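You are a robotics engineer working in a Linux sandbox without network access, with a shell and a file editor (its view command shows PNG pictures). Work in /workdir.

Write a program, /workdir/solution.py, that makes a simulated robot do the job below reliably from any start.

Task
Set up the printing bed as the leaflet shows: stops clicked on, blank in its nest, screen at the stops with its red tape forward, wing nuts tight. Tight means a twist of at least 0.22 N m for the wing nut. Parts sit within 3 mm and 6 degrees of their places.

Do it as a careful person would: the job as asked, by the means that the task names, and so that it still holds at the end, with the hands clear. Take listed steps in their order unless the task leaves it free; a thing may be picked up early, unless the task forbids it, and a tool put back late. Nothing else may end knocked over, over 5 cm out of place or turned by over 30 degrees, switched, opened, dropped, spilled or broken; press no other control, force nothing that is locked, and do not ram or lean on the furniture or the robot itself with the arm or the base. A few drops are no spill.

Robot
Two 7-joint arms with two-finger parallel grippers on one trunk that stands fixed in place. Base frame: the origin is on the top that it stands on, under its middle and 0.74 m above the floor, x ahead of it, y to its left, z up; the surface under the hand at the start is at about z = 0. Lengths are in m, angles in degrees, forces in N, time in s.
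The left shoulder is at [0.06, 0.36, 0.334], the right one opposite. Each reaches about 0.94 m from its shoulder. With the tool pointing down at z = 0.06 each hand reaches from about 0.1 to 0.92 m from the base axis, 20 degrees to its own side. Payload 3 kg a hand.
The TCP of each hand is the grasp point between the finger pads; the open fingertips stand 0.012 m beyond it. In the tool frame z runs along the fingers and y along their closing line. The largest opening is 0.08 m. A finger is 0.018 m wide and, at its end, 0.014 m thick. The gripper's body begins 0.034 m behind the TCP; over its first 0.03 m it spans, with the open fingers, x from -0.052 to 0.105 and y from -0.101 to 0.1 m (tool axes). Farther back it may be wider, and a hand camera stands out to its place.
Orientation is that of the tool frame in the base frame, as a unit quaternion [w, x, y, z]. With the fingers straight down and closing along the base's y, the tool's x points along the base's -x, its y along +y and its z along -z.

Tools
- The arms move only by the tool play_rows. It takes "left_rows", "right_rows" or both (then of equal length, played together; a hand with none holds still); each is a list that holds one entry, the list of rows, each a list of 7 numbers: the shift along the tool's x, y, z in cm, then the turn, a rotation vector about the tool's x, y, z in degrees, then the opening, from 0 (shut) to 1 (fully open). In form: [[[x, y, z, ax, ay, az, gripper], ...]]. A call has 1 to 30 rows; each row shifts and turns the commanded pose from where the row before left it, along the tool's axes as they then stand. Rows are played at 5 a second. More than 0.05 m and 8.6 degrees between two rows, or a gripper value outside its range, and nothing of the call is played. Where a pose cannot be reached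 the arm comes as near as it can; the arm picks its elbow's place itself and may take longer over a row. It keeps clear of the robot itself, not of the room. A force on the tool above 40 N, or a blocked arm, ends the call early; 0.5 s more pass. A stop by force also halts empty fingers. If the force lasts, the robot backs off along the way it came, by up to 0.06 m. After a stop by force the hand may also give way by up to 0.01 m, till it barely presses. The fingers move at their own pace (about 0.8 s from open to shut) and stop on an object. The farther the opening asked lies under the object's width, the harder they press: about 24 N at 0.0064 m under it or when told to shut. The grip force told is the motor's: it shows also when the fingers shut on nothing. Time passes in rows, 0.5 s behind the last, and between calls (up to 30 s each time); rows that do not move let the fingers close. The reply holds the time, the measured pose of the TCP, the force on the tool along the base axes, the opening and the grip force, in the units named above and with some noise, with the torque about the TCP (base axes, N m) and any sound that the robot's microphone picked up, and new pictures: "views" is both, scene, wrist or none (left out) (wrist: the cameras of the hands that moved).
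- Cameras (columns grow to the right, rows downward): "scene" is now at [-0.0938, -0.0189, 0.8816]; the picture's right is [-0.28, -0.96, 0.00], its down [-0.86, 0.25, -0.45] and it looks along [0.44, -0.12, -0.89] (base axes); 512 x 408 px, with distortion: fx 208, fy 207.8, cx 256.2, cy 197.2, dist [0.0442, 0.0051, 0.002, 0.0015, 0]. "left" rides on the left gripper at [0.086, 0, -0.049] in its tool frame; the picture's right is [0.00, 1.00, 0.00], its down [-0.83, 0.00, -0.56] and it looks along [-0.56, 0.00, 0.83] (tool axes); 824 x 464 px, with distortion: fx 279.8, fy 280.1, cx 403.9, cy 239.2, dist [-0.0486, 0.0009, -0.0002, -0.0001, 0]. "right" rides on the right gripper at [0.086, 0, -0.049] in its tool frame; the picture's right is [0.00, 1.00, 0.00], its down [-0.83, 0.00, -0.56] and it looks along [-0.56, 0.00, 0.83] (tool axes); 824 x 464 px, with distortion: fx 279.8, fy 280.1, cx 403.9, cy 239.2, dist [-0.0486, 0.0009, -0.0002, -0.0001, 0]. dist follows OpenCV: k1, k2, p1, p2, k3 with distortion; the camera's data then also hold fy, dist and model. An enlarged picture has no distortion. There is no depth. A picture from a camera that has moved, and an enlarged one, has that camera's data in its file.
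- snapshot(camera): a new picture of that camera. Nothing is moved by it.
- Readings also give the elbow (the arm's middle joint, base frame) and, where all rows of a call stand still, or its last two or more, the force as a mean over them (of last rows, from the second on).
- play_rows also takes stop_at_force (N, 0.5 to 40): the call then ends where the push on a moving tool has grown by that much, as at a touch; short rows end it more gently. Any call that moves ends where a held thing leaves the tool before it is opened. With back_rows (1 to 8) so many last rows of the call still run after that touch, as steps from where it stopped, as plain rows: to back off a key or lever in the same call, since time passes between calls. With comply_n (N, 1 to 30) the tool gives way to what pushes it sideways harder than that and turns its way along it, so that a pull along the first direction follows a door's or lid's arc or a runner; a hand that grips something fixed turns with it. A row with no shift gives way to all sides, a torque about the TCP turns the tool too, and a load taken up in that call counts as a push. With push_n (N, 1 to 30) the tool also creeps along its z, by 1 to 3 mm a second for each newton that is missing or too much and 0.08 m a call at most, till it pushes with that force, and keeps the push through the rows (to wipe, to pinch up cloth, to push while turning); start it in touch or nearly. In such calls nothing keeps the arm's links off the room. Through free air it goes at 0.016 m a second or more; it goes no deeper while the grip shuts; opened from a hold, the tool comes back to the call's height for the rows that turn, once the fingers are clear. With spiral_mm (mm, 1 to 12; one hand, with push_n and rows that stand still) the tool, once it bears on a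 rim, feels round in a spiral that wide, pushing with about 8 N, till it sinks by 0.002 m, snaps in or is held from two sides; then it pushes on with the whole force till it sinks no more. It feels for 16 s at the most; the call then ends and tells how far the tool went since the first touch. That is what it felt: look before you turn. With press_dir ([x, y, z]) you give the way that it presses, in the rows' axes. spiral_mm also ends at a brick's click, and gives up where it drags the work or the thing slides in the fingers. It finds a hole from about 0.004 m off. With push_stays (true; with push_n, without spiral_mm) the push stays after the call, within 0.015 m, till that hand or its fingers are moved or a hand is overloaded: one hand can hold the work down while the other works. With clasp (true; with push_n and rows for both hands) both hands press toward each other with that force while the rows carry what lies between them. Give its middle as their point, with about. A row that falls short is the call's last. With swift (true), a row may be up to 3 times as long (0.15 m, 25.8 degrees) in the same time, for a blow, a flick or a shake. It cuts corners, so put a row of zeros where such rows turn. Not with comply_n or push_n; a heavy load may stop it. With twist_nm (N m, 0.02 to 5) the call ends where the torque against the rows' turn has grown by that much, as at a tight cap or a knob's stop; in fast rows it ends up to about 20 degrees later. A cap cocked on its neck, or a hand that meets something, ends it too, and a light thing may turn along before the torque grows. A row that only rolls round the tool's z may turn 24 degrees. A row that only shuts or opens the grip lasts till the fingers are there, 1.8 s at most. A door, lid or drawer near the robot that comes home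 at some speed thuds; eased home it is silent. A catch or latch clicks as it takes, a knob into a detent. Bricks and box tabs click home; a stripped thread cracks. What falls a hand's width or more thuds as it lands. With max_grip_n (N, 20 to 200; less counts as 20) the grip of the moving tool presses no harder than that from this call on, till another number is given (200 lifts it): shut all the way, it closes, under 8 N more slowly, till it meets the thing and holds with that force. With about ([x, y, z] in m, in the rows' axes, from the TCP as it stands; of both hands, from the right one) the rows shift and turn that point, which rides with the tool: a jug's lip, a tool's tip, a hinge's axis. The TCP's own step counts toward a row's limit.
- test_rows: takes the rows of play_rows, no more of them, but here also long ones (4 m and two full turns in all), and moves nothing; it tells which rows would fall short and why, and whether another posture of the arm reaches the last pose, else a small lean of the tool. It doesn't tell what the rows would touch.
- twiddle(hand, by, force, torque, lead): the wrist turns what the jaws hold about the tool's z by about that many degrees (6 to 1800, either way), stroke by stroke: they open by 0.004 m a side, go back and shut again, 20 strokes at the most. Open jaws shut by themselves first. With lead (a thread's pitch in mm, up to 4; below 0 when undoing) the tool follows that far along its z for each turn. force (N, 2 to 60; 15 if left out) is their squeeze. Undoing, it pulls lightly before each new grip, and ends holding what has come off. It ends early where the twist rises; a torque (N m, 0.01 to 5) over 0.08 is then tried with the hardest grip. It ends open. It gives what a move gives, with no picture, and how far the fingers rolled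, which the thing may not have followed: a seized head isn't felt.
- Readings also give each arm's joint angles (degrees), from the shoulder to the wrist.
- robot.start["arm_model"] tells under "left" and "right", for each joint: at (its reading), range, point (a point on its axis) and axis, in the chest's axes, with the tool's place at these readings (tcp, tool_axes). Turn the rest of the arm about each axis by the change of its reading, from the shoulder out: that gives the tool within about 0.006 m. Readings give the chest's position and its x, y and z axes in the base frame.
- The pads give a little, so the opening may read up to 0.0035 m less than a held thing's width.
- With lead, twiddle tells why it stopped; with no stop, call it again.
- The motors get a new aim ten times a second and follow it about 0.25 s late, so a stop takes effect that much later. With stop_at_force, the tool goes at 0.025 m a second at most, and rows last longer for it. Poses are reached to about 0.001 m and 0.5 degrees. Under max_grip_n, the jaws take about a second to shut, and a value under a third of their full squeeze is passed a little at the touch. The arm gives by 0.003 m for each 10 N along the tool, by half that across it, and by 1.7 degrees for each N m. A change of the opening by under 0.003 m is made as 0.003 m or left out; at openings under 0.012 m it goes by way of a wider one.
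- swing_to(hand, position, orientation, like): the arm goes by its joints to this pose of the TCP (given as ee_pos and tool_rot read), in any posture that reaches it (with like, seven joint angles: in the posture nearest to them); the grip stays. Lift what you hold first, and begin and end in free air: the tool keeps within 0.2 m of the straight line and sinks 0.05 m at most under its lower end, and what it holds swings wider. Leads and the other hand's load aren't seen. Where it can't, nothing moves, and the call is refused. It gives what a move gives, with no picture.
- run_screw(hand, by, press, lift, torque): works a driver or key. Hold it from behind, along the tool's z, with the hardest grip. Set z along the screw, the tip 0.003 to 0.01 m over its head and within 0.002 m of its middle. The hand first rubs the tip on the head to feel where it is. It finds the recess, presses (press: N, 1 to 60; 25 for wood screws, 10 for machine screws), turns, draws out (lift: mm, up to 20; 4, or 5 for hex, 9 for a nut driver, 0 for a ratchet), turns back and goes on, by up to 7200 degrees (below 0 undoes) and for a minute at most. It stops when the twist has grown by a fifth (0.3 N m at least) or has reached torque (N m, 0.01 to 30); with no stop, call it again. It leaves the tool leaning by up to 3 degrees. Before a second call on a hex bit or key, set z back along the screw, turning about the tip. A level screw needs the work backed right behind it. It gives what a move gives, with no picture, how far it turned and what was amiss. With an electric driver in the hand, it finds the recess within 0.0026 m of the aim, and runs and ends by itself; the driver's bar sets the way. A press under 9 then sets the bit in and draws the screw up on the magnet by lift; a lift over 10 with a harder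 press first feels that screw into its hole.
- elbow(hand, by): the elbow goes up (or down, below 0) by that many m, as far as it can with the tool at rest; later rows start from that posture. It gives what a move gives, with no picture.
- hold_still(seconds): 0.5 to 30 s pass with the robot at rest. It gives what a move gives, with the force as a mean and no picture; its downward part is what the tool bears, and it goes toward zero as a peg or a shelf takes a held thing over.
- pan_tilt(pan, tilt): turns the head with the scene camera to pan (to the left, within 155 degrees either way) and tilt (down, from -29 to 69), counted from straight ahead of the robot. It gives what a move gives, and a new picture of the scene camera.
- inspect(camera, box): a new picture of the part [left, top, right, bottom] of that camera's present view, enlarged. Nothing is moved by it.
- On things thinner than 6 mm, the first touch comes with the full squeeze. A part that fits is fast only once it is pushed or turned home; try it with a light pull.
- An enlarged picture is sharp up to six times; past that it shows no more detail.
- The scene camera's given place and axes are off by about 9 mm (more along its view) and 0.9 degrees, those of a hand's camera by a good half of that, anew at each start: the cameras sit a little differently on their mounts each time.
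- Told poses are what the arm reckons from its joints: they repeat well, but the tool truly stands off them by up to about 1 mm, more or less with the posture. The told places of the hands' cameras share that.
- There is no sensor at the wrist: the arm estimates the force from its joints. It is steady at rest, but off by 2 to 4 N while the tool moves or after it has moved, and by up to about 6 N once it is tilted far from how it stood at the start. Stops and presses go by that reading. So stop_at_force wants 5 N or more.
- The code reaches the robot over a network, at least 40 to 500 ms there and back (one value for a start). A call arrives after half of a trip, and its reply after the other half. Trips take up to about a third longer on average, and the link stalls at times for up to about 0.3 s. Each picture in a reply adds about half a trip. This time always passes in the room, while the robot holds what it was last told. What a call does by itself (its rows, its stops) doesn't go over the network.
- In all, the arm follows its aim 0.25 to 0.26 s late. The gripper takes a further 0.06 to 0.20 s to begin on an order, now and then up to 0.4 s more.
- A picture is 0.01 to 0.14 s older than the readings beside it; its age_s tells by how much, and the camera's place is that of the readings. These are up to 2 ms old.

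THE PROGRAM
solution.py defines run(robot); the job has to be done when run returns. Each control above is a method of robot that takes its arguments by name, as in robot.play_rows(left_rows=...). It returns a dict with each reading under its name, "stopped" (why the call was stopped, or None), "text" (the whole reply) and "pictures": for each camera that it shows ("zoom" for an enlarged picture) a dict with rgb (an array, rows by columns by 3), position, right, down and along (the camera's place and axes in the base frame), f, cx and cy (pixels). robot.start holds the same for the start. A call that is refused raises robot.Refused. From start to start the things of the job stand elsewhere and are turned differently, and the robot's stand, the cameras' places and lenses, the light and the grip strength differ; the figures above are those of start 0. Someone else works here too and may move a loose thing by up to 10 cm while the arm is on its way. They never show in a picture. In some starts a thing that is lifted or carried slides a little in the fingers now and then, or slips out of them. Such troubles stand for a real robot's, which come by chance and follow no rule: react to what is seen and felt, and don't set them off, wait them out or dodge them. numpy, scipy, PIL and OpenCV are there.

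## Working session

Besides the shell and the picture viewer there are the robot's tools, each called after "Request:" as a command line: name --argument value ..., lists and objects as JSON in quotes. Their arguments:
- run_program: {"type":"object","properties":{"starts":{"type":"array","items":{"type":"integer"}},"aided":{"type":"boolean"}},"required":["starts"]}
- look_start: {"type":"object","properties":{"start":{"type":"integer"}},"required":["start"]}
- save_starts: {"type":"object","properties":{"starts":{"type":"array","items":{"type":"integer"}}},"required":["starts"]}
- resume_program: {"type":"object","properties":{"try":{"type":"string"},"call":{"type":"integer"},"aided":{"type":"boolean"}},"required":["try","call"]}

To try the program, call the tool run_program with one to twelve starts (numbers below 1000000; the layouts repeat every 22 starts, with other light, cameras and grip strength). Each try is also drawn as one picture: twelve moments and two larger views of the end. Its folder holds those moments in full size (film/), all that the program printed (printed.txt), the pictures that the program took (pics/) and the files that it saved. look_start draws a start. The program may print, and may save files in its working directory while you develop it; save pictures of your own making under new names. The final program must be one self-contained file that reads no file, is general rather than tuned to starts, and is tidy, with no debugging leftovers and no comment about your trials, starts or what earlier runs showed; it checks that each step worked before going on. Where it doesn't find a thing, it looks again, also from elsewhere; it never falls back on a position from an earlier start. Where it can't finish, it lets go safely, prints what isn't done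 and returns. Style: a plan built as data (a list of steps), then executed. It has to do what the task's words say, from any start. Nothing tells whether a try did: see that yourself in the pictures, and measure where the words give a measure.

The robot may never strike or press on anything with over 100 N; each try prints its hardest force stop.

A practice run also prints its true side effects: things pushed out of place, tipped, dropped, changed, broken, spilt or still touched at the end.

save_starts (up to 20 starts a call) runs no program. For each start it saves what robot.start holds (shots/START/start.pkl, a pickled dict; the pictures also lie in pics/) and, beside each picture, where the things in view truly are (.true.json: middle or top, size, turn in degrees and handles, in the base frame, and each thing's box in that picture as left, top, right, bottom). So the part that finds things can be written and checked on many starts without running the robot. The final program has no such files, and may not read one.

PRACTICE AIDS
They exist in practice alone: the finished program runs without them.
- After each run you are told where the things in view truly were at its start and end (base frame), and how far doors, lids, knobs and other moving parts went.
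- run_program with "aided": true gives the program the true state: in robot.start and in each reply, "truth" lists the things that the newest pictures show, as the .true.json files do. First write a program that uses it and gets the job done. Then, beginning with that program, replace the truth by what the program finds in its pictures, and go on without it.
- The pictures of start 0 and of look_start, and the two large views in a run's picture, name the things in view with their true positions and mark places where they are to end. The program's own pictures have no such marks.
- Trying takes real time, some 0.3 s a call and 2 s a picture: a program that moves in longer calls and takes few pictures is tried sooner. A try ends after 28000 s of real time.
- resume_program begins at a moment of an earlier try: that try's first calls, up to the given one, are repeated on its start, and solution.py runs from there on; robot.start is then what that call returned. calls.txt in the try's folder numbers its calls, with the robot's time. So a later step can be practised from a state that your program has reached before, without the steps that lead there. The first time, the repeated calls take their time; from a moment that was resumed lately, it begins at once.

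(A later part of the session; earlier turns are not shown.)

View /tmp/m.png

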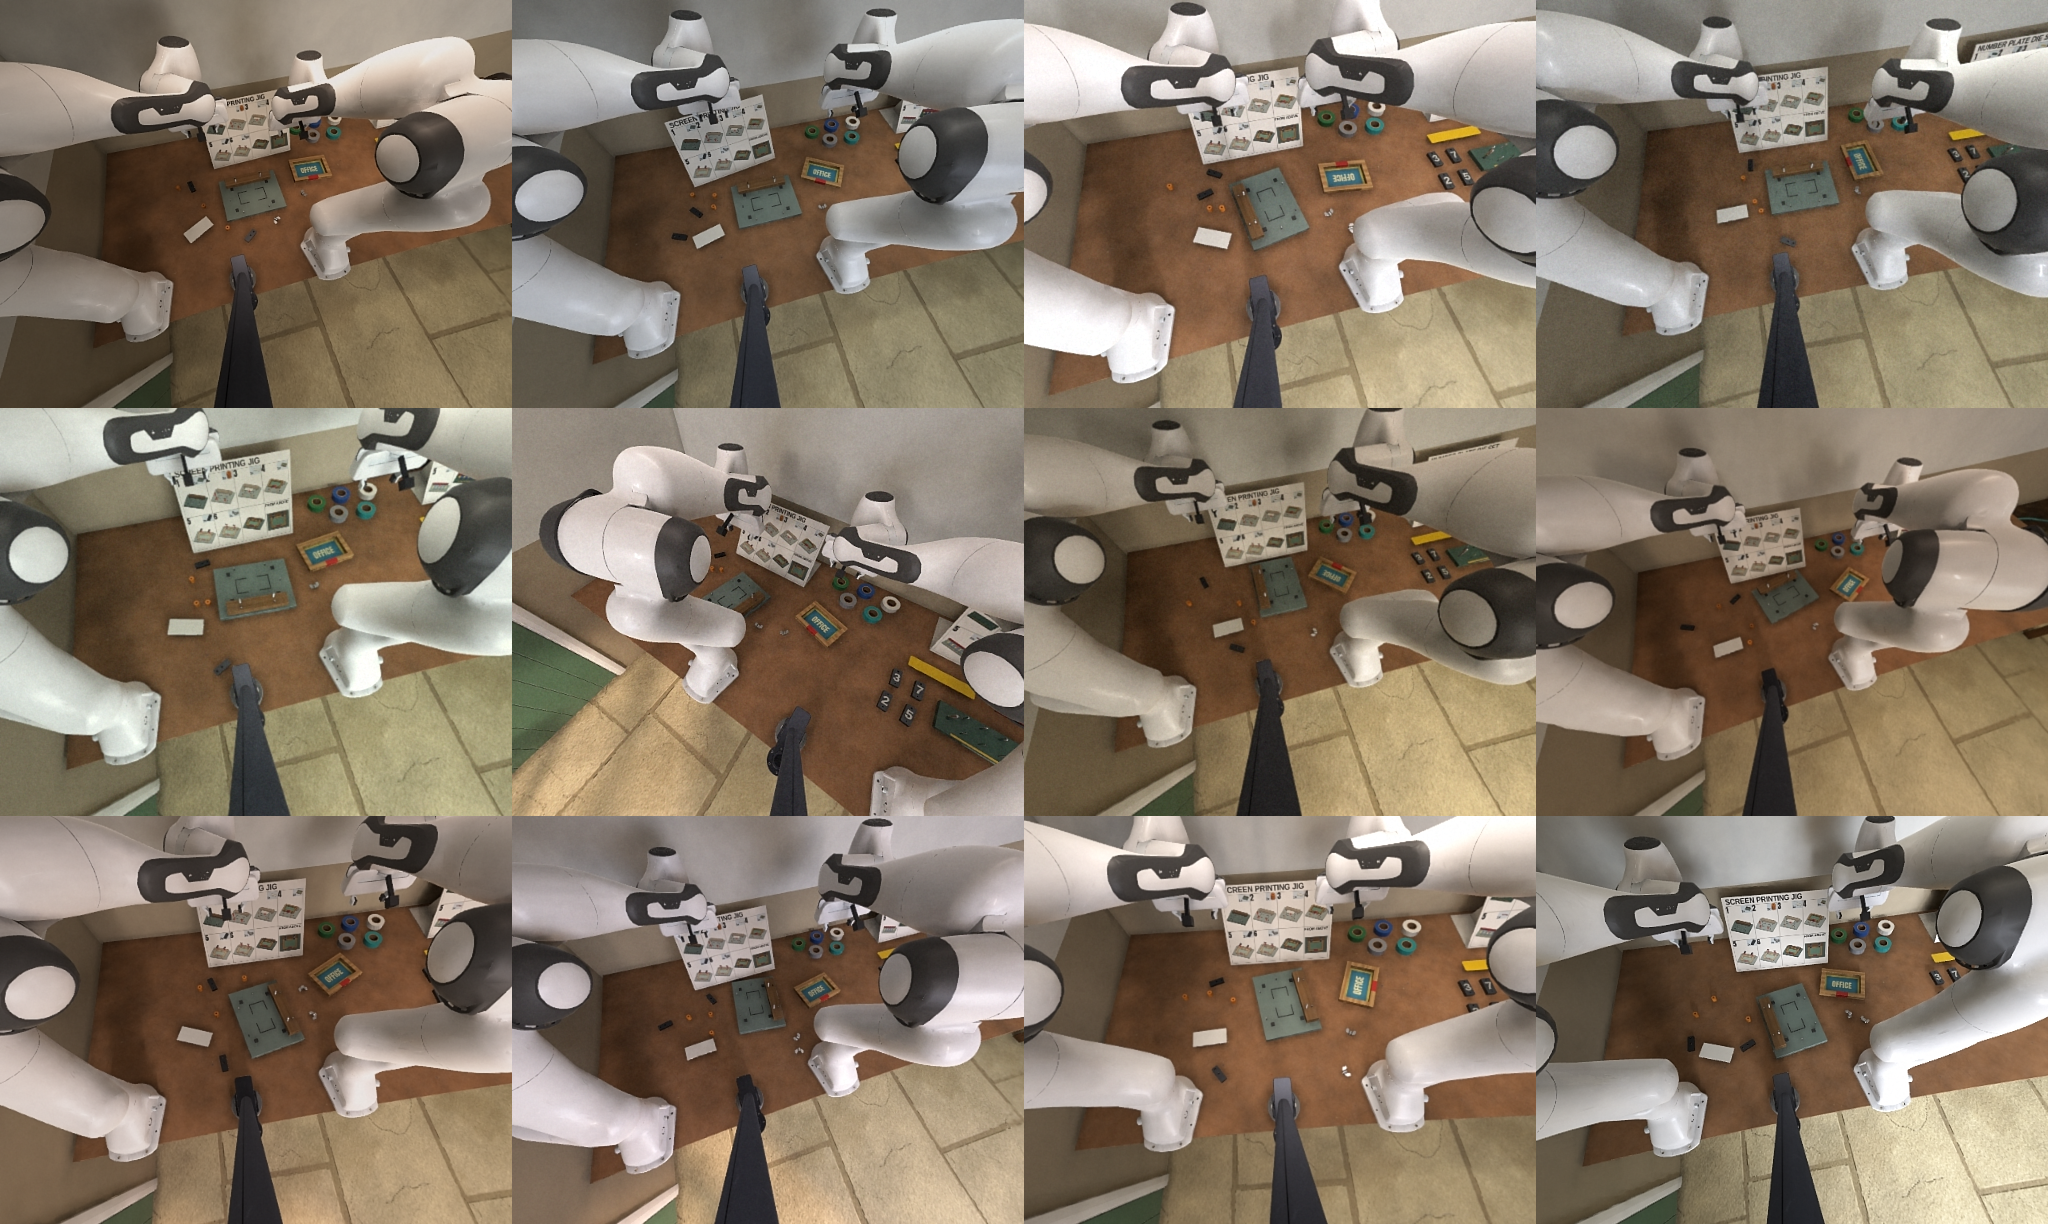

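```bash
cd /workdir; sed -n '88,300p' /tmp/all.txt | sed -e 's/\[0.024, 0.06, 0.01\]//; s/\[0.018, 0.018, 0.02\]//; s/\[0.036, 0.015, 0.021\]//; s/\[0.42, 0.193, 0.265\]//; s/\[0.19, 0.13, 0.02\]//; s/\[0.28, 0.21, 0.074\]//; s/\[0.12, 0.055, 0.005\]//' | tr -s ' ' | tr '\n' ';' | sed 's/==/\n==/g'
cat > solution.py <<'EOF'
import numpy as np
from scipy.spatial.transform import Rotation as Rot
from PIL import Image

def quat(R):
    x,y,z,w = Rot.from_matrix(R).as_quat(); return [float(w),float(x),float(y),float(z)]
def down(yaw, pitch=0):
    R0 = np.diag([-1.,1,-1])
    return Rot.from_euler('z',yaw,degrees=True).as_matrix() @ R0 @ Rot.from_euler('y',pitch,degrees=True).as_matrix()

def run(robot):
    r = robot.start
    def z(cam, box):
        return robot.inspect(camera=cam, box=box)
    robot.swing_to(hand='left', position=[0.35,0.3,0.3], orientation=quat(down(0)))
    r=robot.swing_to(hand='right', position=[0.47,-0.19,0.25], orientation=quat(down(0)))
    print(r['text'])
    robot.snapshot(camera='right')
    r=robot.swing_to(hand='right', position=[0.47,-0.19,0.22], orientation=quat(down(0,0)))
    robot.snapshot(camera='right')
    r = robot.inspect(camera='scene', box=[195,85,295,175])
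    print(r['text']); print({k:v for k,v in r['pictures']['zoom'].items() if k!='rgb'}, r['pictures']['zoom']['rgb'].shape)
    r=robot.swing_to(hand='right', position=[0.33,-0.13,0.16], orientation=quat(down(0,0)))
    robot.snapshot(camera='right')
EOF
```

```text
 register stop [0.458, 0.158, 0.01] -117.0 0; sign blank [0.238, 0.145, 0.015] -87.0 0; steel die [0.285, -0.83, 0.008] [0.032, 0.068, 0.016] -93.0 0; steel die [0.39, -0.84, 0.008] [0.032, 0.068, 0.016] -87.0 0; wing nut [0.222, -0.263, 0.008] -50.0 90;
== 8 [0.5238, -0.0205, 0.3494] [0.4939, -0.4585, 0.3523] [-10.5, 64.3] [-0.0001, -0.0, 0.334]; clamp strap [0.152, 0.061, 0.005] -85.0 0; clamp strap [0.492, 0.072, 0.005] 107.0 0; printing bed [0.308, -0.117, 0.037] -169.0 0; printing leaflet [0.679, -0.13, 0.133] -90.0 0; printing screen [0.457, -0.447, 0.01] -63.0 0; register stop [0.347, 0.068, 0.01] 115.0 0; register stop [0.478, 0.123, 0.01] 31.0 0; register stop [0.497, -0.064, 0.01] -177.0 0; sign blank [0.268, 0.155, 0.015] -113.0 0; wing nut [0.285, -0.307, 0.008] -163.0 90; wing nut [0.41, -0.297, 0.008] -88.0 90;
== 9 [0.6049, 0.0369, 0.2841] [0.4305, -0.4735, 0.3544] [-18.2, 61.9] [-0.0, 0.0001, 0.334]; clamp strap [0.417, 0.272, 0.005] 14.0 0; clamp strap [0.494, 0.054, 0.005] 113.0 0; printing bed [0.401, -0.149, 0.037] 173.0 0; printing leaflet [0.671, -0.087, 0.133] -88.0 0; printing screen [0.387, -0.453, 0.01] -77.0 0; register stop [0.315, 0.085, 0.01] -137.0 0; register stop [0.408, 0.072, 0.01] -84.0 0; register stop [0.424, 0.168, 0.01] -173.0 0; sign blank [0.256, 0.142, 0.015] -87.0 0; wing nut [0.123, -0.252, 0.008] -106.0 90; wing nut [0.184, -0.267, 0.008] 120.0 90;
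== 10 [0.5303, 0.2153, 0.3235] [0.525, -0.2339, 0.3172] [-3.7, 64.6] [-0.0001, -0.0001, 0.3339]; clamp strap [0.124, 0.213, 0.005] -53.0 0; clamp strap [0.502, 0.236, 0.005] -162.0 0; printing bed [0.382, -0.036, 0.037] -171.0 0; printing leaflet [0.68, -0.032, 0.133] -90.0 0; printing screen [0.441, -0.338, 0.01] -20.0 0; register stop [0.407, 0.166, 0.01] 27.0 0; register stop [0.438, 0.355, 0.01] 87.0 0; register stop [0.446, 0.259, 0.01] 71.0 0; sign blank [0.258, 0.249, 0.015] -86.0 0; wing nut [0.098, -0.22, 0.008] 18.0 90; wing nut [0.24, -0.265, 0.008] 62.0 90;
== 11 [0.4924, 0.2018, 0.3021] [0.5561, -0.342, 0.2752] [-9.7, 64.2] [0.0001, 0.0, 0.3339]; clamp strap [0.223, 0.109, 0.005] 24.0 0; clamp strap [0.269, 0.324, 0.005] -88.0 0; printing bed [0.305, -0.071, 0.037] 10.0 0; printing leaflet [0.665, -0.088, 0.133] -93.0 0; printing screen [0.432, -0.326, 0.01] -108.0 0; register stop [0.332, 0.096, 0.01] 149.0 0; register stop [0.39, 0.304, 0.01] 170.0 0; register stop [0.453, 0.229, 0.01] 178.0 0; sign blank [0.214, 0.226, 0.015] -111.0 0; wing nut [0.249, -0.369, 0.008] 44.0 90; wing nut [0.285, -0.314, 0.008] -172.0 90;
== 12 [0.5228, 0.0255, 0.2994] [0.4251, -0.3514, 0.3458] [-17.8, 61.8] [0.0001, -0.0001, 0.334]; clamp strap [0.395, 0.182, 0.005] 16.0 0; clamp strap [0.571, 0.156, 0.005] 138.0 0; printing bed [0.358, -0.115, 0.037] -1.0 0; printing leaflet [0.663, -0.144, 0.133] -91.0 0; printing screen [0.397, -0.466, 0.01] -21.0 0; register stop [0.26, 0.039, 0.01] -151.0 0; register stop [0.452, 0.051, 0.01] 178.0 0; register stop [0.498, 0.229, 0.01] -161.0 0; sign blank [0.259, 0.133, 0.015] -94.0 0; wing nut [0.249, -0.397, 0.008] -10.0 90;
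== 13 [0.5331, 0.1426, 0.3055] [0.6153, -0.2692, 0.3527] [-3.9, 64.3] [-0.0, 0.0, 0.3339]; clamp strap [0.346, 0.209, 0.005] -174.0 0; clamp strap [0.401, 0.302, 0.005] 26.0 0; printing bed [0.332, -0.007, 0.037] -170.0 0; printing leaflet [0.644, 0.046, 0.133] -82.0 0; printing screen [0.481, -0.33, 0.01] 95.0 0; register stop [0.255, 0.369, 0.01] 149.0 0; register stop [0.435, 0.171, 0.01] -62.0 0; register stop [0.481, 0.251, 0.01] 167.0 0; sign blank [0.193, 0.215, 0.015] -69.0 0; wing nut [0.21, -0.219, 0.008] 30.0 90; wing nut [0.221, -0.292, 0.008] 95.0 90;
== 14 [0.6037, 0.0297, 0.3103] [0.5094, -0.4378, 0.2557] [-3.3, 62.5] [0.0, -0.0, 0.3339]; clamp strap [0.245, 0.302, 0.005] 100.0 0; clamp strap [0.485, -0.005, 0.005] 163.0 0; printing bed [0.305, -0.08, 0.037] -90.0 0; printing leaflet [0.627, -0.122, 0.133] -89.0 0; printing screen [0.406, -0.383, 0.01] 90.0 0; register stop [0.327, 0.158, 0.01] -162.0 0; register stop [0.391, 0.116, 0.01] -178.0 0; register stop [0.462, 0.267, 0.01] 71.0 0; sign blank [0.21, 0.147, 0.015] -118.0 0; wing nut [0.269, -0.294, 0.008] -42.0 90; wing nut [0.289, -0.372, 0.008] -166.0 90;
== 15 [0.5546, 0.0766, 0.3422] [0.4942, -0.4796, 0.3575] [-12.6, 63.1] [0.0, 0.0, 0.334]; clamp strap [0.496, -0.092, 0.005] -56.0 0; clamp strap [0.541, 0.18, 0.005] 92.0 0; printing bed [0.293, -0.158, 0.037] -174.0 0; printing leaflet [0.678, -0.186, 0.133] -90.0 0; printing screen [0.447, -0.428, 0.01] 67.0 0; register stop [0.357, 0.018, 0.01] 161.0 0; register stop [0.411, 0.106, 0.01] 129.0 0; register stop [0.434, 0.223, 0.01] -165.0 0; sign blank [0.239, 0.046, 0.015] -56.0 0; wing nut [0.309, -0.317, 0.008] -66.0 90;
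== 16 [0.566, 0.17, 0.3209] [0.6324, -0.2921, 0.2844] [-7.2, 64.9] [0.0, -0.0, 0.334]; clamp strap [0.339, 0.25, 0.005] -1.0 0; clamp strap [0.422, 0.28, 0.005] -77.0 0; printing bed [0.325, -0.021, 0.037] -172.0 0; printing leaflet [0.613, 0.004, 0.133] -85.0 0; printing screen [0.389, -0.316, 0.01] -85.0 0; register stop [0.42, 0.142, 0.01] 90.0 0; register stop [0.427, 0.215, 0.01] 62.0 0; register stop [0.53, 0.311, 0.01] 144.0 0; sign blank [0.206, 0.221, 0.015] -78.0 0; wing nut [0.126, -0.126, 0.008] -30.0 90; wing nut [0.289, -0.263, 0.008] -84.0 90;
== 17 [0.5906, 0.1481, 0.3244] [0.4458, -0.3195, 0.3291] [-13.2, 65.2] [-0.0, 0.0, 0.3339]; clamp strap [0.127, 0.146, 0.005] -34.0 0; clamp strap [0.47, 0.22, 0.005] -54.0 0; printing bed [0.343, -0.088, 0.037] 17.0 0; printing leaflet [0.676, -0.066, 0.133] -89.0 0; printing screen [0.417, -0.354, 0.01] 14.0 0; register stop [0.252, 0.081, 0.01] 53.0 0; register stop [0.407, 0.17, 0.01] 152.0 0; register stop [0.486, 0.155, 0.01] 67.0 0; sign blank [0.245, 0.184, 0.015] -98.0 0; wing nut [0.127, -0.175, 0.008] -89.0 90; wing nut [0.255, -0.324, 0.008] 142.0 90;
== 18 [0.6361, 0.0576, 0.2816] [0.4972, -0.3312, 0.3252] [-10.8, 64.5] [-0.0, 0.0001, 0.3341]; clamp strap [0.156, 0.165, 0.005] -122.0 0; clamp strap [0.479, 0.246, 0.005] 136.0 0; printing bed [0.397, -0.093, 0.037] -93.0 0; printing leaflet [0.671, -0.16, 0.133] -92.0 0; printing screen [0.389, -0.431, 0.01] -107.0 0; register stop [0.362, 0.184, 0.01] 170.0 0; register stop [0.447, 0.112, 0.01] 68.0 0; register stop [0.524, 0.314, 0.01] 92.0 0; sign blank [0.268, 0.182, 0.015] -95.0 0; wing nut [0.241, -0.38, 0.008] -49.0 90; wing nut [0.353, -0.284, 0.008] 60.0 90;
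== 19 [0.5167, -0.0417, 0.3565] [0.4784, -0.4641, 0.3367] [-10.0, 63.2] [0.0001, 0.0003, 0.334]; clamp strap [0.453, 0.024, 0.005] -101.0 0; clamp strap [0.535, 0.126, 0.005] 77.0 0; printing bed [0.341, -0.179, 0.037] -1.0 0; printing leaflet [0.663, -0.131, 0.133] -90.0 0; printing screen [0.419, -0.456, 0.01] -175.0 0; register stop [0.303, 0.057, 0.01] -47.0 0; register stop [0.307, -0.036, 0.01] -51.0 0; register stop [0.427, 0.191, 0.01] -51.0 0; sign blank [0.242, 0.157, 0.015] -122.0 0; wing nut [0.356, -0.341, 0.008] 141.0 90;
== 20 [0.5962, 0.1036, 0.3217] [0.4595, -0.49, 0.3056] [-18.8, 61.2] [0.0001, -0.0, 0.3341]; clamp strap [0.419, 0.151, 0.005] 19.0 0; clamp strap [0.562, 0.166, 0.005] -129.0 0; printing bed [0.39, -0.137, 0.037] 167.0 0; printing leaflet [0.672, -0.164, 0.133] -90.0 0; printing screen [0.494, -0.503, 0.01] -90.0 0; register stop [0.376, 0.082, 0.01] -165.0 0; register stop [0.421, 0.032, 0.01] 85.0 0; register stop [0.532, 0.025, 0.01] -92.0 0; sign blank [0.261, 0.079, 0.015] -73.0 0; wing nut [0.18, -0.212, 0.008] 42.0 90; wing nut [0.381, -0.464, 0.008] 108.0 90;
== 21 [0.5534, 0.1921, 0.3059] [0.626, -0.3118, 0.2858] [-6.1, 61.3] [-0.0001, 0.0, 0.334]; clamp strap [0.466, 0.399, 0.005] -14.0 0; clamp strap [0.505, 0.142, 0.005] -46.0 0; printing bed [0.391, -0.039, 0.037] -9.0 0; printing leaflet [0.669, 0.003, 0.133] -87.0 0; printing screen [0.369, -0.383, 0.01] 179.0 0; register stop [0.392, 0.31, 0.01] 57.0 0; register stop [0.434, 0.155, 0.01] 147.0 0; register stop [0.452, 0.225, 0.01] -75.0 0; sign blank [0.247, 0.231, 0.015] -79.0 0; wing nut [0.256, -0.237, 0.008] -74.0 90; wing nut [0.327, -0.245, 0.008] 67.0 90;
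```

Request:
run_program --starts '[0]' --aided true

```text
start 0: the program ran to its end; ended at 9 s after 8 calls; force stops 0; side effects: none; picture: runs/003_start0/film.png
truly, at the start (base frame, m): printing bed middle [0.355, -0.13, 0.037], turned -90.0 degrees; sign blank middle [0.248, 0.138, 0.015], turned -63.0 degrees; printing screen middle [0.423, -0.454, 0.01], turned -95.0 degrees; clamp strap middle [0.163, -0.073, 0.005], turned -144.0 degrees; clamp strap middle [0.477, 0.141, 0.005], turned -77.0 degrees; register stop middle [0.221, 0.015, 0.01], turned -12.0 degrees; register stop middle [0.355, 0.099, 0.01], turned 99.0 degrees; register stop middle [0.482, 0.203, 0.01], turned -82.0 degrees; wing nut middle [0.202, -0.206, 0.008], turned -52.0 degrees; wing nut middle [0.298, -0.373, 0.008], turned 17.0 degrees; printing leaflet middle [0.655, -0.19, 0.133], turned -88.0 degrees; reflective tape roll middle [0.62, -0.55, 0.013], turned 180.0 degrees; reflective tape roll middle [0.7, -0.48, 0.013], turned 180.0 degrees; reflective tape roll middle [0.61, -0.67, 0.013], turned 180.0 degrees; reflective tape roll middle [0.72, -0.6, 0.013], turned 180.0 degrees
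truly, at the end (base frame, m): printing bed middle [0.355, -0.13, 0.037], turned -90.0 degrees; sign blank middle [0.248, 0.138, 0.015], turned -63.0 degrees; printing screen middle [0.423, -0.454, 0.01], turned -95.0 degrees; clamp strap middle [0.163, -0.073, 0.005], turned -144.0 degrees; clamp strap middle [0.477, 0.141, 0.005], turned -77.0 degrees; register stop middle [0.221, 0.015, 0.01], turned -12.0 degrees; register stop middle [0.355, 0.099, 0.01], turned 99.0 degrees; register stop middle [0.482, 0.203, 0.01], turned -82.0 degrees; wing nut middle [0.202, -0.206, 0.008], turned -52.0 degrees; wing nut middle [0.298, -0.373, 0.008], turned 17.0 degrees; printing leaflet middle [0.655, -0.19, 0.133], turned -88.0 degrees
time_s: 4.3
left_ee_pos: [0.35, 0.3002, 0.3]
left_tool_rot: [0.0, 0.0, 1.0, 0.001]
left_wrist_force: [0.6, -1.1, -0.3]
left_wrist_torque: [0.19, 0.09, 0.08]
left_gripper_width: 0.08
left_finger_force: 0.1
left_joint angles: [-10.9, -49.1, 22.2, 163.2, 18.3, 65.0, -3.9]
left_elbow: [-0.1201, 0.2941, 0.5987]
right_ee_pos: [0.4695, -0.1908, 0.2505]
right_tool_rot: [0.0, 0.002, 1.0, 0.0]
right_wrist_force: [0.0, -1.2, 1.1]
right_wrist_torque: [0.02, 0.08, 0.02]
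right_gripper_width: 0.08
right_finger_force: 0.0
right_joint angles: [7.1, -11.8, 15.4, 144.5, 4.2, 46.9, 19.5]
right_elbow: [0.0711, -0.3368, 0.66]
chest position: [-0.0, 0.0001, 0.3341]
chest axes: [[1.0, 0.0, 0.0], [0.0, 1.0, 0.0], [0.0, 0.0, 1.0]]
head pan, tilt: [-16.0, 63.1]
4.60 times; it has an f, cx and cy of its own
{'position': array([-0.0938, -0.019 ,  0.8816]), 'right': array([-0.2752, -0.9614,  0.    ]), 'down': array([-0.8573,  0.2454, -0.4527]), 'along': array([ 0.4352, -0.1246, -0.8917]), 'f': 957.3, 'cx': 307.3, 'cy': 511.8, 'age_s': 0.039} (410, 512, 3)
```

```bash
cd /workdir; ls -R runs/003_start0; cat runs/003_start0/calls.txt
```

```text
runs/003_start0:
calls.txt
film
film.png
pics
printed.txt
solution.py

runs/003_start0/film:
00_0s.png
01_0s.png
02_0s.png
03_6s.png
04_6s.png
05_6s.png
06_6s.png
07_6s.png
08_6s.png
09_9s.png
10_9s.png
11_9s.png

runs/003_start0/pics:
000_left.json
000_left.png
000_right.json
000_right.png
000_scene.json
000_scene.png
003_right.json
003_right.png
006_right.json
006_right.png
007_zoom.json
007_zoom.png
009_right.json
009_right.png
1 2.3 s swing_to
2 4.3 s swing_to
3 4.5 s snapshot
4 6.3 s swing_to
5 6.5 s snapshot
6 6.7 s inspect
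7 8.2 s swing_to
8 8.4 s snapshot
```

View /workdir/runs/003_start0/film.png

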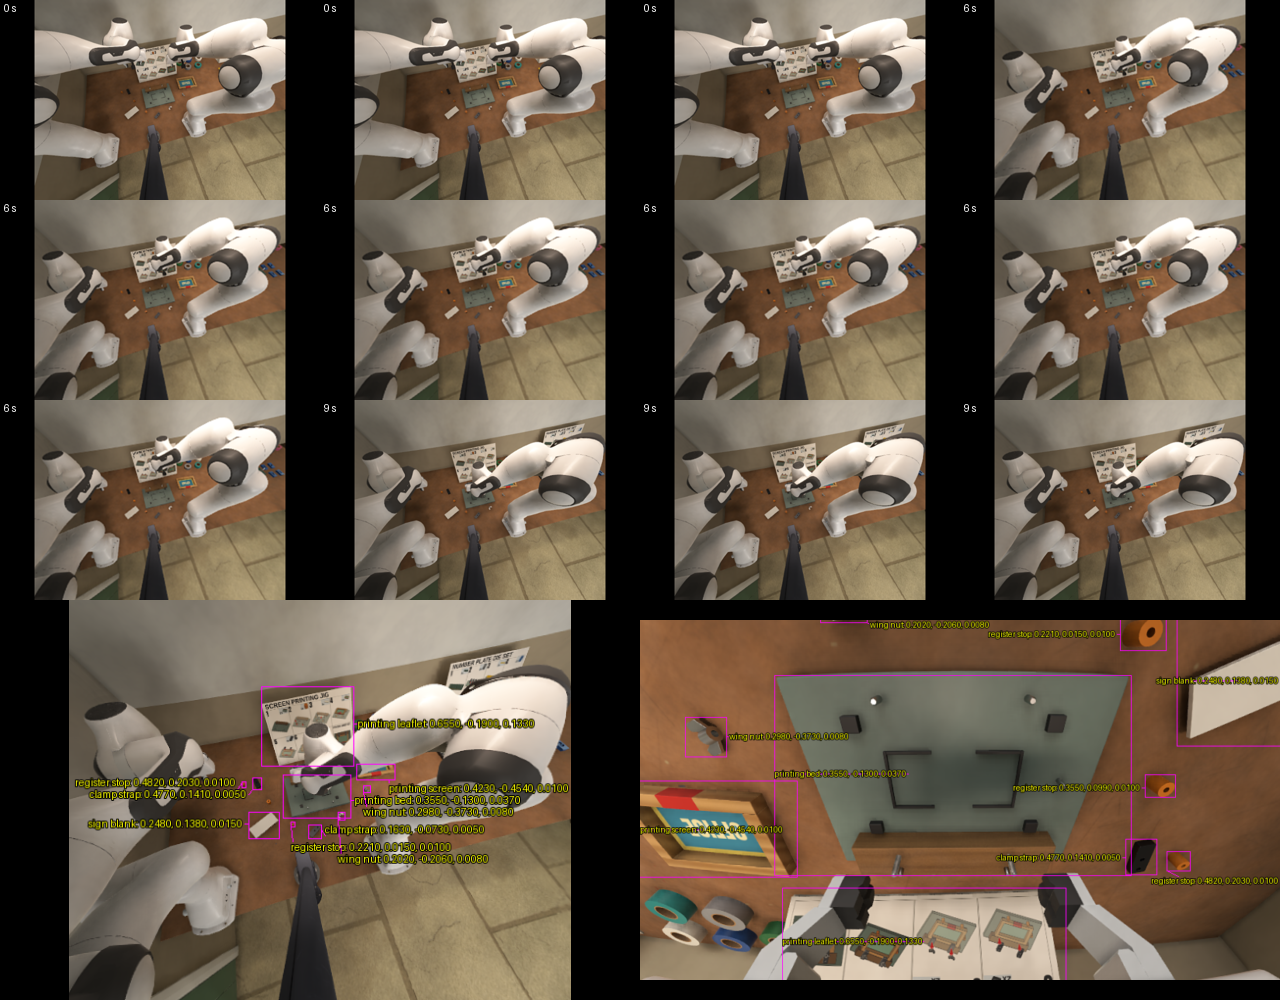

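```bash
cd /workdir; cat > solution.py <<'EOF'
import numpy as np
from scipy.spatial.transform import Rotation as Rot
from PIL import Image

def quat(R):
    x,y,z,w = Rot.from_matrix(R).as_quat(); return [float(w),float(x),float(y),float(z)]
def down(yaw, pitch=0):
    R0 = np.diag([-1.,1,-1])
    return Rot.from_euler('z',yaw,degrees=True).as_matrix() @ R0 @ Rot.from_euler('y',pitch,degrees=True).as_matrix()
def proj(p,P):
    d=np.array(P)-p['position']; z=d@p['along']
    return p['cx']+p['f']*(d@p['right'])/z, p['cy']+p['f']*(d@p['down'])/z, z

def run(robot):
    def zoom(p,P,size,cam='right'):
        u,v,z=proj(p,P); h=p['f']*size/z/2
        box=[max(0,int(u-h*1.6)),max(0,int(v-h)),min(824,int(u+h*1.6)),min(464,int(v+h))]
        try:
            r=robot.inspect(camera=cam, box=box); print(box,r['text'],r['pictures']['zoom']['rgb'].shape)
        except robot.Refused as e: print(box,e)
    robot.swing_to(hand='left', position=[0.35,0.4,0.3], orientation=quat(down(0)))
    r=robot.swing_to(hand='right', position=[0.40,-0.19,0.18], orientation=quat(down(0,0)))
    r=robot.swing_to(hand='right', position=[0.45,-0.19,0.16], orientation=quat(down(0,-15)))
    p=robot.snapshot(camera='right')['pictures']['right']
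    r=robot.swing_to(hand='right', position=[0.45,-0.19,0.2], orientation=quat(down(0,15)))
    p=robot.snapshot(camera='right')['pictures']['right']
    robot.swing_to(hand='right', position=[0.35,-0.45,0.3], orientation=quat(down(0)))
    for box in ([200,85,250,130],[245,85,295,130],[200,125,250,172],[245,125,295,172]):
        robot.inspect(camera='scene', box=box)
EOF
```

```text
(no output)
```

Request:
run_program --starts '[0]'

```text
start 0: the program ran to its end; ended at 11 s after 11 calls; force stops 0; side effects: none; picture: runs/004_start0/film.png
truly, at the start (base frame, m): printing bed middle [0.355, -0.13, 0.037], turned -90.0 degrees; sign blank middle [0.248, 0.138, 0.015], turned -63.0 degrees; printing screen middle [0.423, -0.454, 0.01], turned -95.0 degrees; clamp strap middle [0.163, -0.073, 0.005], turned -144.0 degrees; clamp strap middle [0.477, 0.141, 0.005], turned -77.0 degrees; register stop middle [0.221, 0.015, 0.01], turned -12.0 degrees; register stop middle [0.355, 0.099, 0.01], turned 99.0 degrees; register stop middle [0.482, 0.203, 0.01], turned -82.0 degrees; wing nut middle [0.202, -0.206, 0.008], turned -52.0 degrees; wing nut middle [0.298, -0.373, 0.008], turned 17.0 degrees; printing leaflet middle [0.655, -0.19, 0.133], turned -88.0 degrees; reflective tape roll middle [0.62, -0.55, 0.013], turned 180.0 degrees; reflective tape roll middle [0.7, -0.48, 0.013], turned 180.0 degrees; reflective tape roll middle [0.61, -0.67, 0.013], turned 180.0 degrees; reflective tape roll middle [0.72, -0.6, 0.013], turned 180.0 degrees
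truly, at the end (base frame, m): printing bed middle [0.355, -0.13, 0.037], turned -90.0 degrees; sign blank middle [0.248, 0.138, 0.015], turned -63.0 degrees; printing screen middle [0.423, -0.454, 0.01], turned -95.0 degrees; clamp strap middle [0.163, -0.073, 0.005], turned -144.0 degrees; clamp strap middle [0.477, 0.141, 0.005], turned -77.0 degrees; register stop middle [0.221, 0.015, 0.01], turned -12.0 degrees; register stop middle [0.355, 0.099, 0.01], turned 99.0 degrees; register stop middle [0.482, 0.203, 0.01], turned -82.0 degrees; wing nut middle [0.202, -0.206, 0.008], turned -52.0 degrees; wing nut middle [0.298, -0.373, 0.008], turned 17.0 degrees; reflective tape roll middle [0.62, -0.55, 0.013], turned 180.0 degrees; wooden block middle [0.248, 0.138, 0.006], turned -63.0 degrees; reflective tape roll middle [0.61, -0.67, 0.013], turned 180.0 degrees
```

```bash
cd /workdir; ls runs/004_start0/pics; cat > mont.py <<'EOF'
import sys
from PIL import Image
def mont(files,out,cols=2,rot=0,scale=1):
    ims=[Image.open(f).convert('RGB').rotate(rot,expand=True) for f in files]
    ims=[i.resize((int(i.width*scale),int(i.height*scale)),Image.LANCZOS) for i in ims]
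    w=max(i.width for i in ims);h=max(i.height for i in ims)
    rows=(len(ims)+cols-1)//cols
    W=Image.new('RGB',(w*cols,h*rows))
    for k,i in enumerate(ims): W.paste(i,((k%cols)*w,(k//cols)*h))
    W.save(out)
if __name__=='__main__':
    import argparse
    a=argparse.ArgumentParser();a.add_argument('f',nargs='+');a.add_argument('-o',default='/tmp/m.png');a.add_argument('-c',type=int,default=2);a.add_argument('-r',type=int,default=0);a.add_argument('-s',type=float,default=1)
    a=a.parse_args();mont(a.f,a.o,a.c,a.r,a.s)
EOF
python3 mont.py runs/004_start0/pics/0*[1-9]_right.png -r 180 -c 1 -s 1.3
```

```text
000_left.json
000_left.png
000_right.json
000_right.png
000_scene.json
000_scene.png
005_right.json
005_right.png
007_right.json
007_right.png
009_zoom.json
009_zoom.png
010_zoom.json
010_zoom.png
011_zoom.json
011_zoom.png
013_zoom.json
013_zoom.png
```

View /tmp/m.png

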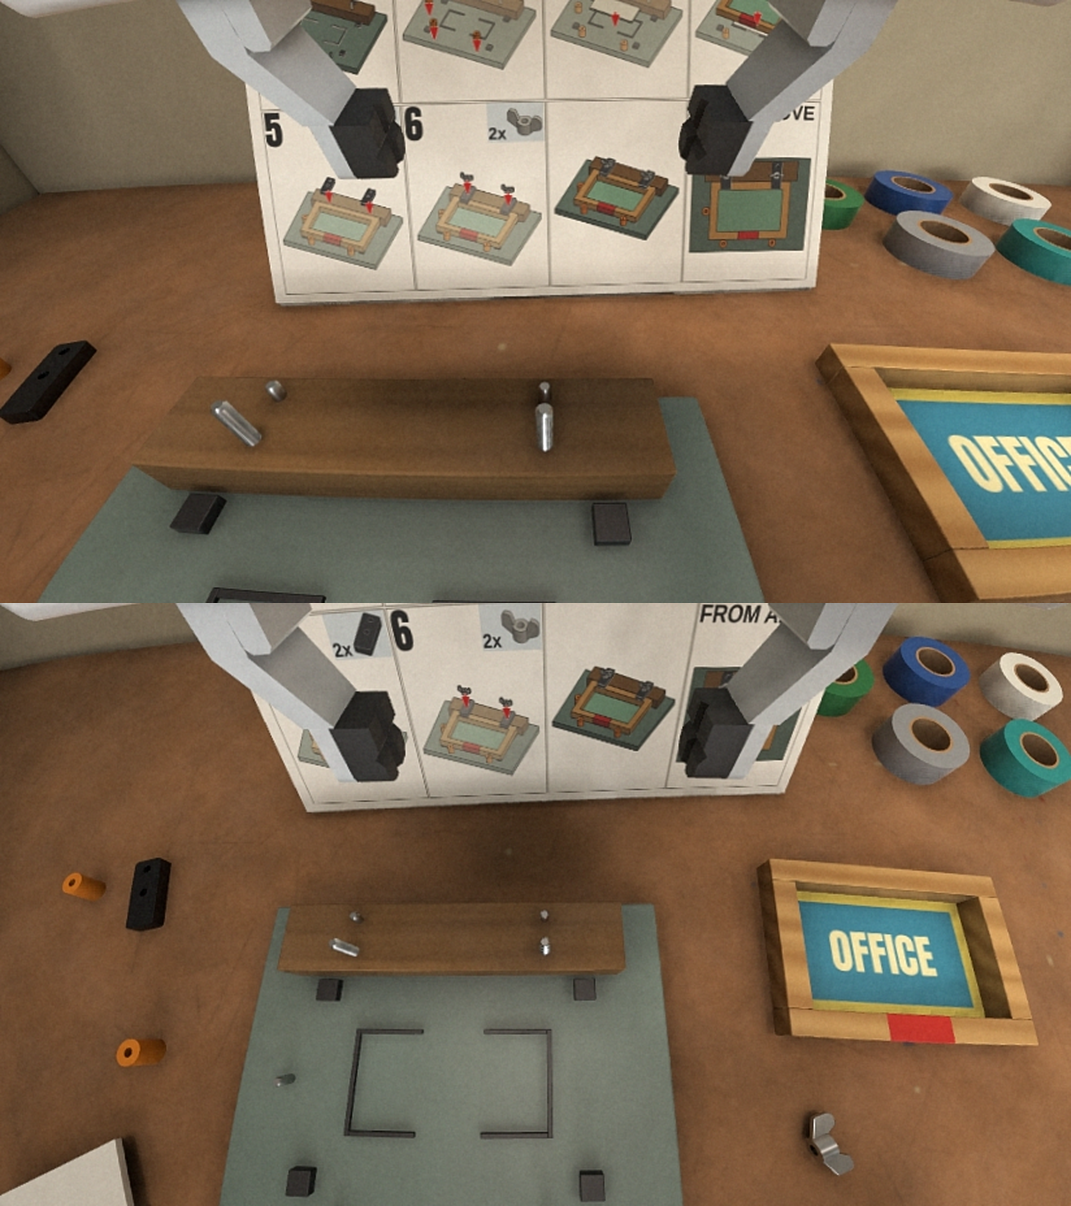

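```bash
cd /workdir; python3 mont.py runs/004_start0/pics/*zoom.png -c 2 -s 1.4
cat > solution.py <<'EOF'
import numpy as np
from scipy.spatial.transform import Rotation as Rot
from PIL import Image

def quat(R):
    x,y,z,w = Rot.from_matrix(R).as_quat(); return [float(w),float(x),float(y),float(z)]
def down(yaw, pitch=0):
    R0 = np.diag([-1.,1,-1])
    return Rot.from_euler('z',yaw,degrees=True).as_matrix() @ R0 @ Rot.from_euler('y',pitch,degrees=True).as_matrix()
def proj(p,P):
    d=np.array(P)-p['position']; z=d@p['along']
    return p['cx']+p['f']*(d@p['right'])/z, p['cy']+p['f']*(d@p['down'])/z, z

def run(robot):
    def zoom(p,P,size,cam='right'):
        u,v,z=proj(p,P); h=p['f']*size/z/2
        box=[max(0,int(u-h*1.6)),max(0,int(v-h)),min(824,int(u+h*1.6)),min(464,int(v+h))]
        try:
            r=robot.inspect(camera=cam, box=box); print(box,r['text'],r['pictures']['zoom']['rgb'].shape)
        except robot.Refused as e: print(box,e)
    robot.swing_to(hand='left', position=[0.35,0.4,0.3], orientation=quat(down(0)))
    r=robot.swing_to(hand='right', position=[0.45,-0.19,0.27], orientation=quat(down(0,-35)))
    p=robot.snapshot(camera='right')['pictures']['right']
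    for y in (-0.04,-0.14,-0.24,-0.34):
        zoom(p,[0.68,y,0.17],0.11)
    for y in (-0.04,-0.14,-0.24,-0.34):
        zoom(p,[0.60,y,0.06],0.11)
EOF
```

```text
(no output)
```

View /tmp/m.png

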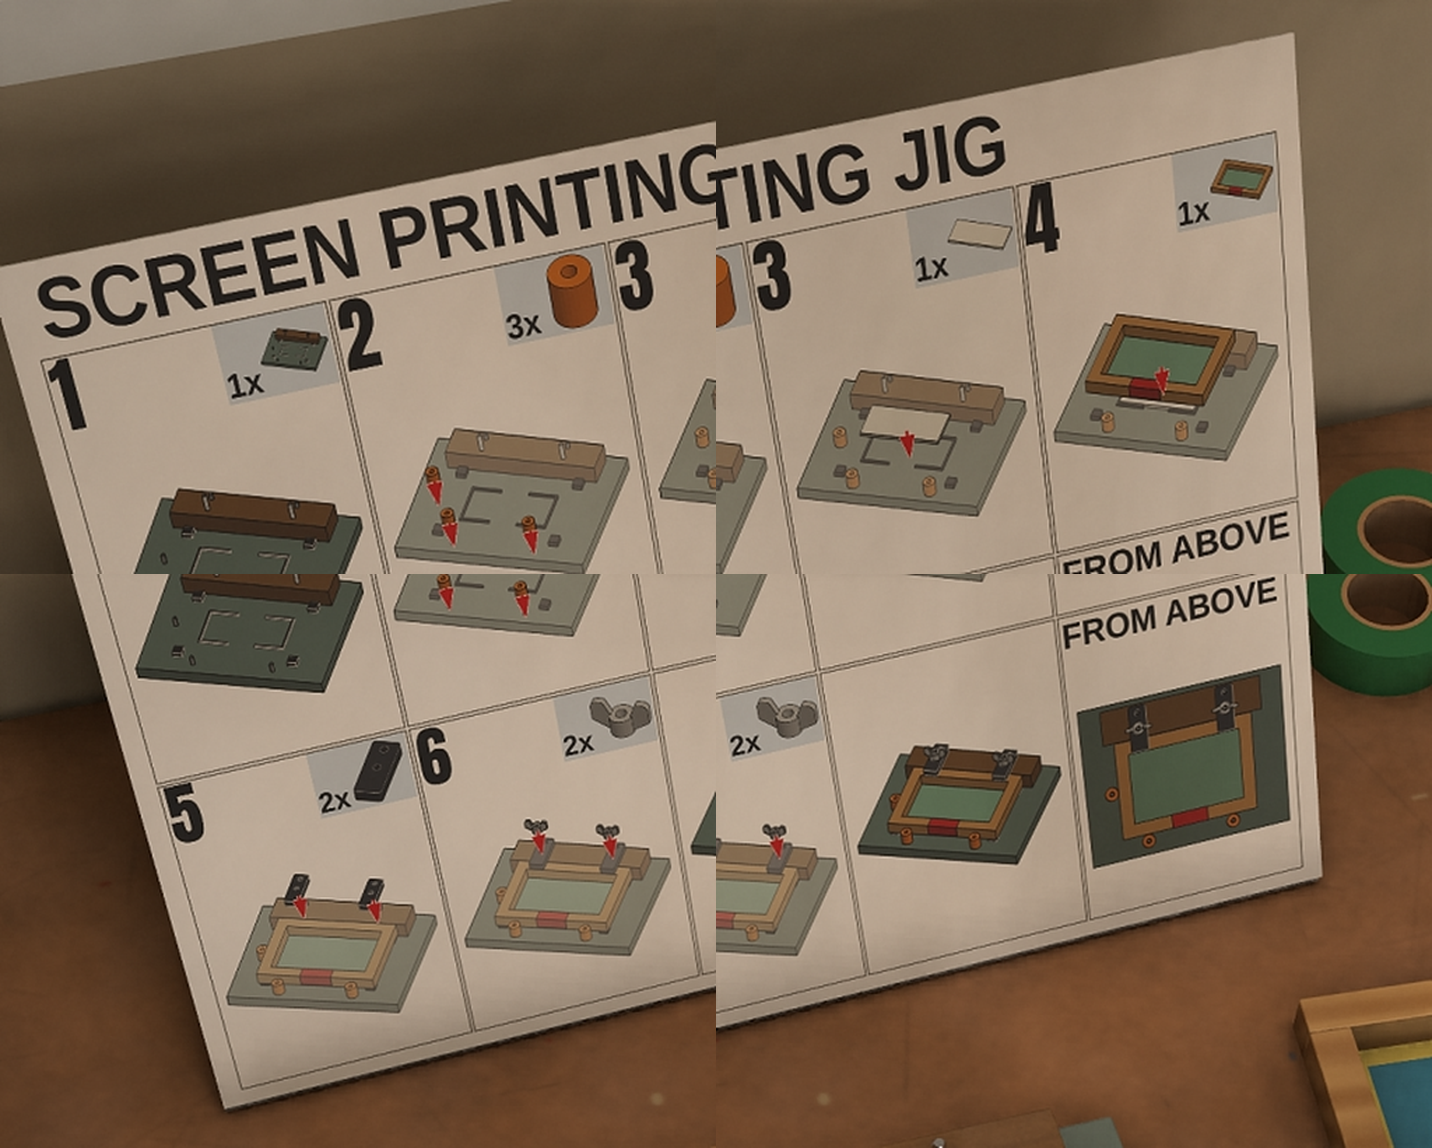

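Request:
run_program --starts '[0]'

```text
start 0: the program ran to its end; ended at 7 s after 11 calls; force stops 0; side effects: none; picture: runs/005_start0/film.png
truly, at the start (base frame, m): printing bed middle [0.355, -0.13, 0.037], turned -90.0 degrees; sign blank middle [0.248, 0.138, 0.015], turned -63.0 degrees; printing screen middle [0.423, -0.454, 0.01], turned -95.0 degrees; clamp strap middle [0.163, -0.073, 0.005], turned -144.0 degrees; clamp strap middle [0.477, 0.141, 0.005], turned -77.0 degrees; register stop middle [0.221, 0.015, 0.01], turned -12.0 degrees; register stop middle [0.355, 0.099, 0.01], turned 99.0 degrees; register stop middle [0.482, 0.203, 0.01], turned -82.0 degrees; wing nut middle [0.202, -0.206, 0.008], turned -52.0 degrees; wing nut middle [0.298, -0.373, 0.008], turned 17.0 degrees; printing leaflet middle [0.655, -0.19, 0.133], turned -88.0 degrees; reflective tape roll middle [0.62, -0.55, 0.013], turned 180.0 degrees; reflective tape roll middle [0.7, -0.48, 0.013], turned 180.0 degrees; reflective tape roll middle [0.61, -0.67, 0.013], turned 180.0 degrees; reflective tape roll middle [0.72, -0.6, 0.013], turned 180.0 degrees
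truly, at the end (base frame, m): printing bed middle [0.355, -0.13, 0.037], turned -90.0 degrees; sign blank middle [0.248, 0.138, 0.015], turned -63.0 degrees; printing screen middle [0.423, -0.454, 0.01], turned -95.0 degrees; clamp strap middle [0.163, -0.073, 0.005], turned -144.0 degrees; clamp strap middle [0.477, 0.141, 0.005], turned -77.0 degrees; register stop middle [0.221, 0.015, 0.01], turned -12.0 degrees; register stop middle [0.355, 0.099, 0.01], turned 99.0 degrees; register stop middle [0.482, 0.203, 0.01], turned -82.0 degrees; wing nut middle [0.202, -0.206, 0.008], turned -52.0 degrees; wing nut middle [0.298, -0.373, 0.008], turned 17.0 degrees; printing leaflet middle [0.655, -0.19, 0.133], turned -88.0 degrees
[453, 219, 598, 310] 4.92 times; it has an f, cx and cy of its own (460, 824, 3)
[371, 219, 516, 310] 5.01 times; it has an f, cx and cy of its own (460, 824, 3)
[288, 219, 434, 310] 5.00 times; it has an f, cx and cy of its own (460, 824, 3)
[205, 219, 351, 310] 4.91 times; it has an f, cx and cy of its own (460, 824, 3)
[460, 96, 621, 197] 4.28 times; it has an f, cx and cy of its own (460, 824, 3)
[367, 96, 530, 197] 4.41 times; it has an f, cx and cy of its own (460, 824, 3)
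[275, 96, 438, 197] 4.41 times; it has an f, cx and cy of its own (460, 824, 3)
[182, 95, 345, 197] 4.23 times; it has an f, cx and cy of its own (460, 824, 3)
```

```bash
cd /workdir; ls runs/005_start0/pics/; F=($(ls runs/005_start0/pics/*zoom.png)); python3 mont.py ${F[4]} ${F[5]} ${F[6]} ${F[7]} -c 2 -r 180
```

```text
000_left.json
000_left.png
000_right.json
000_right.png
000_scene.json
000_scene.png
003_right.json
003_right.png
004_zoom.json
004_zoom.png
006_zoom.json
006_zoom.png
007_zoom.json
007_zoom.png
008_zoom.json
008_zoom.png
009_zoom.json
009_zoom.png
010_zoom.json
010_zoom.png
011_zoom.json
011_zoom.png
012_zoom.json
012_zoom.png
```

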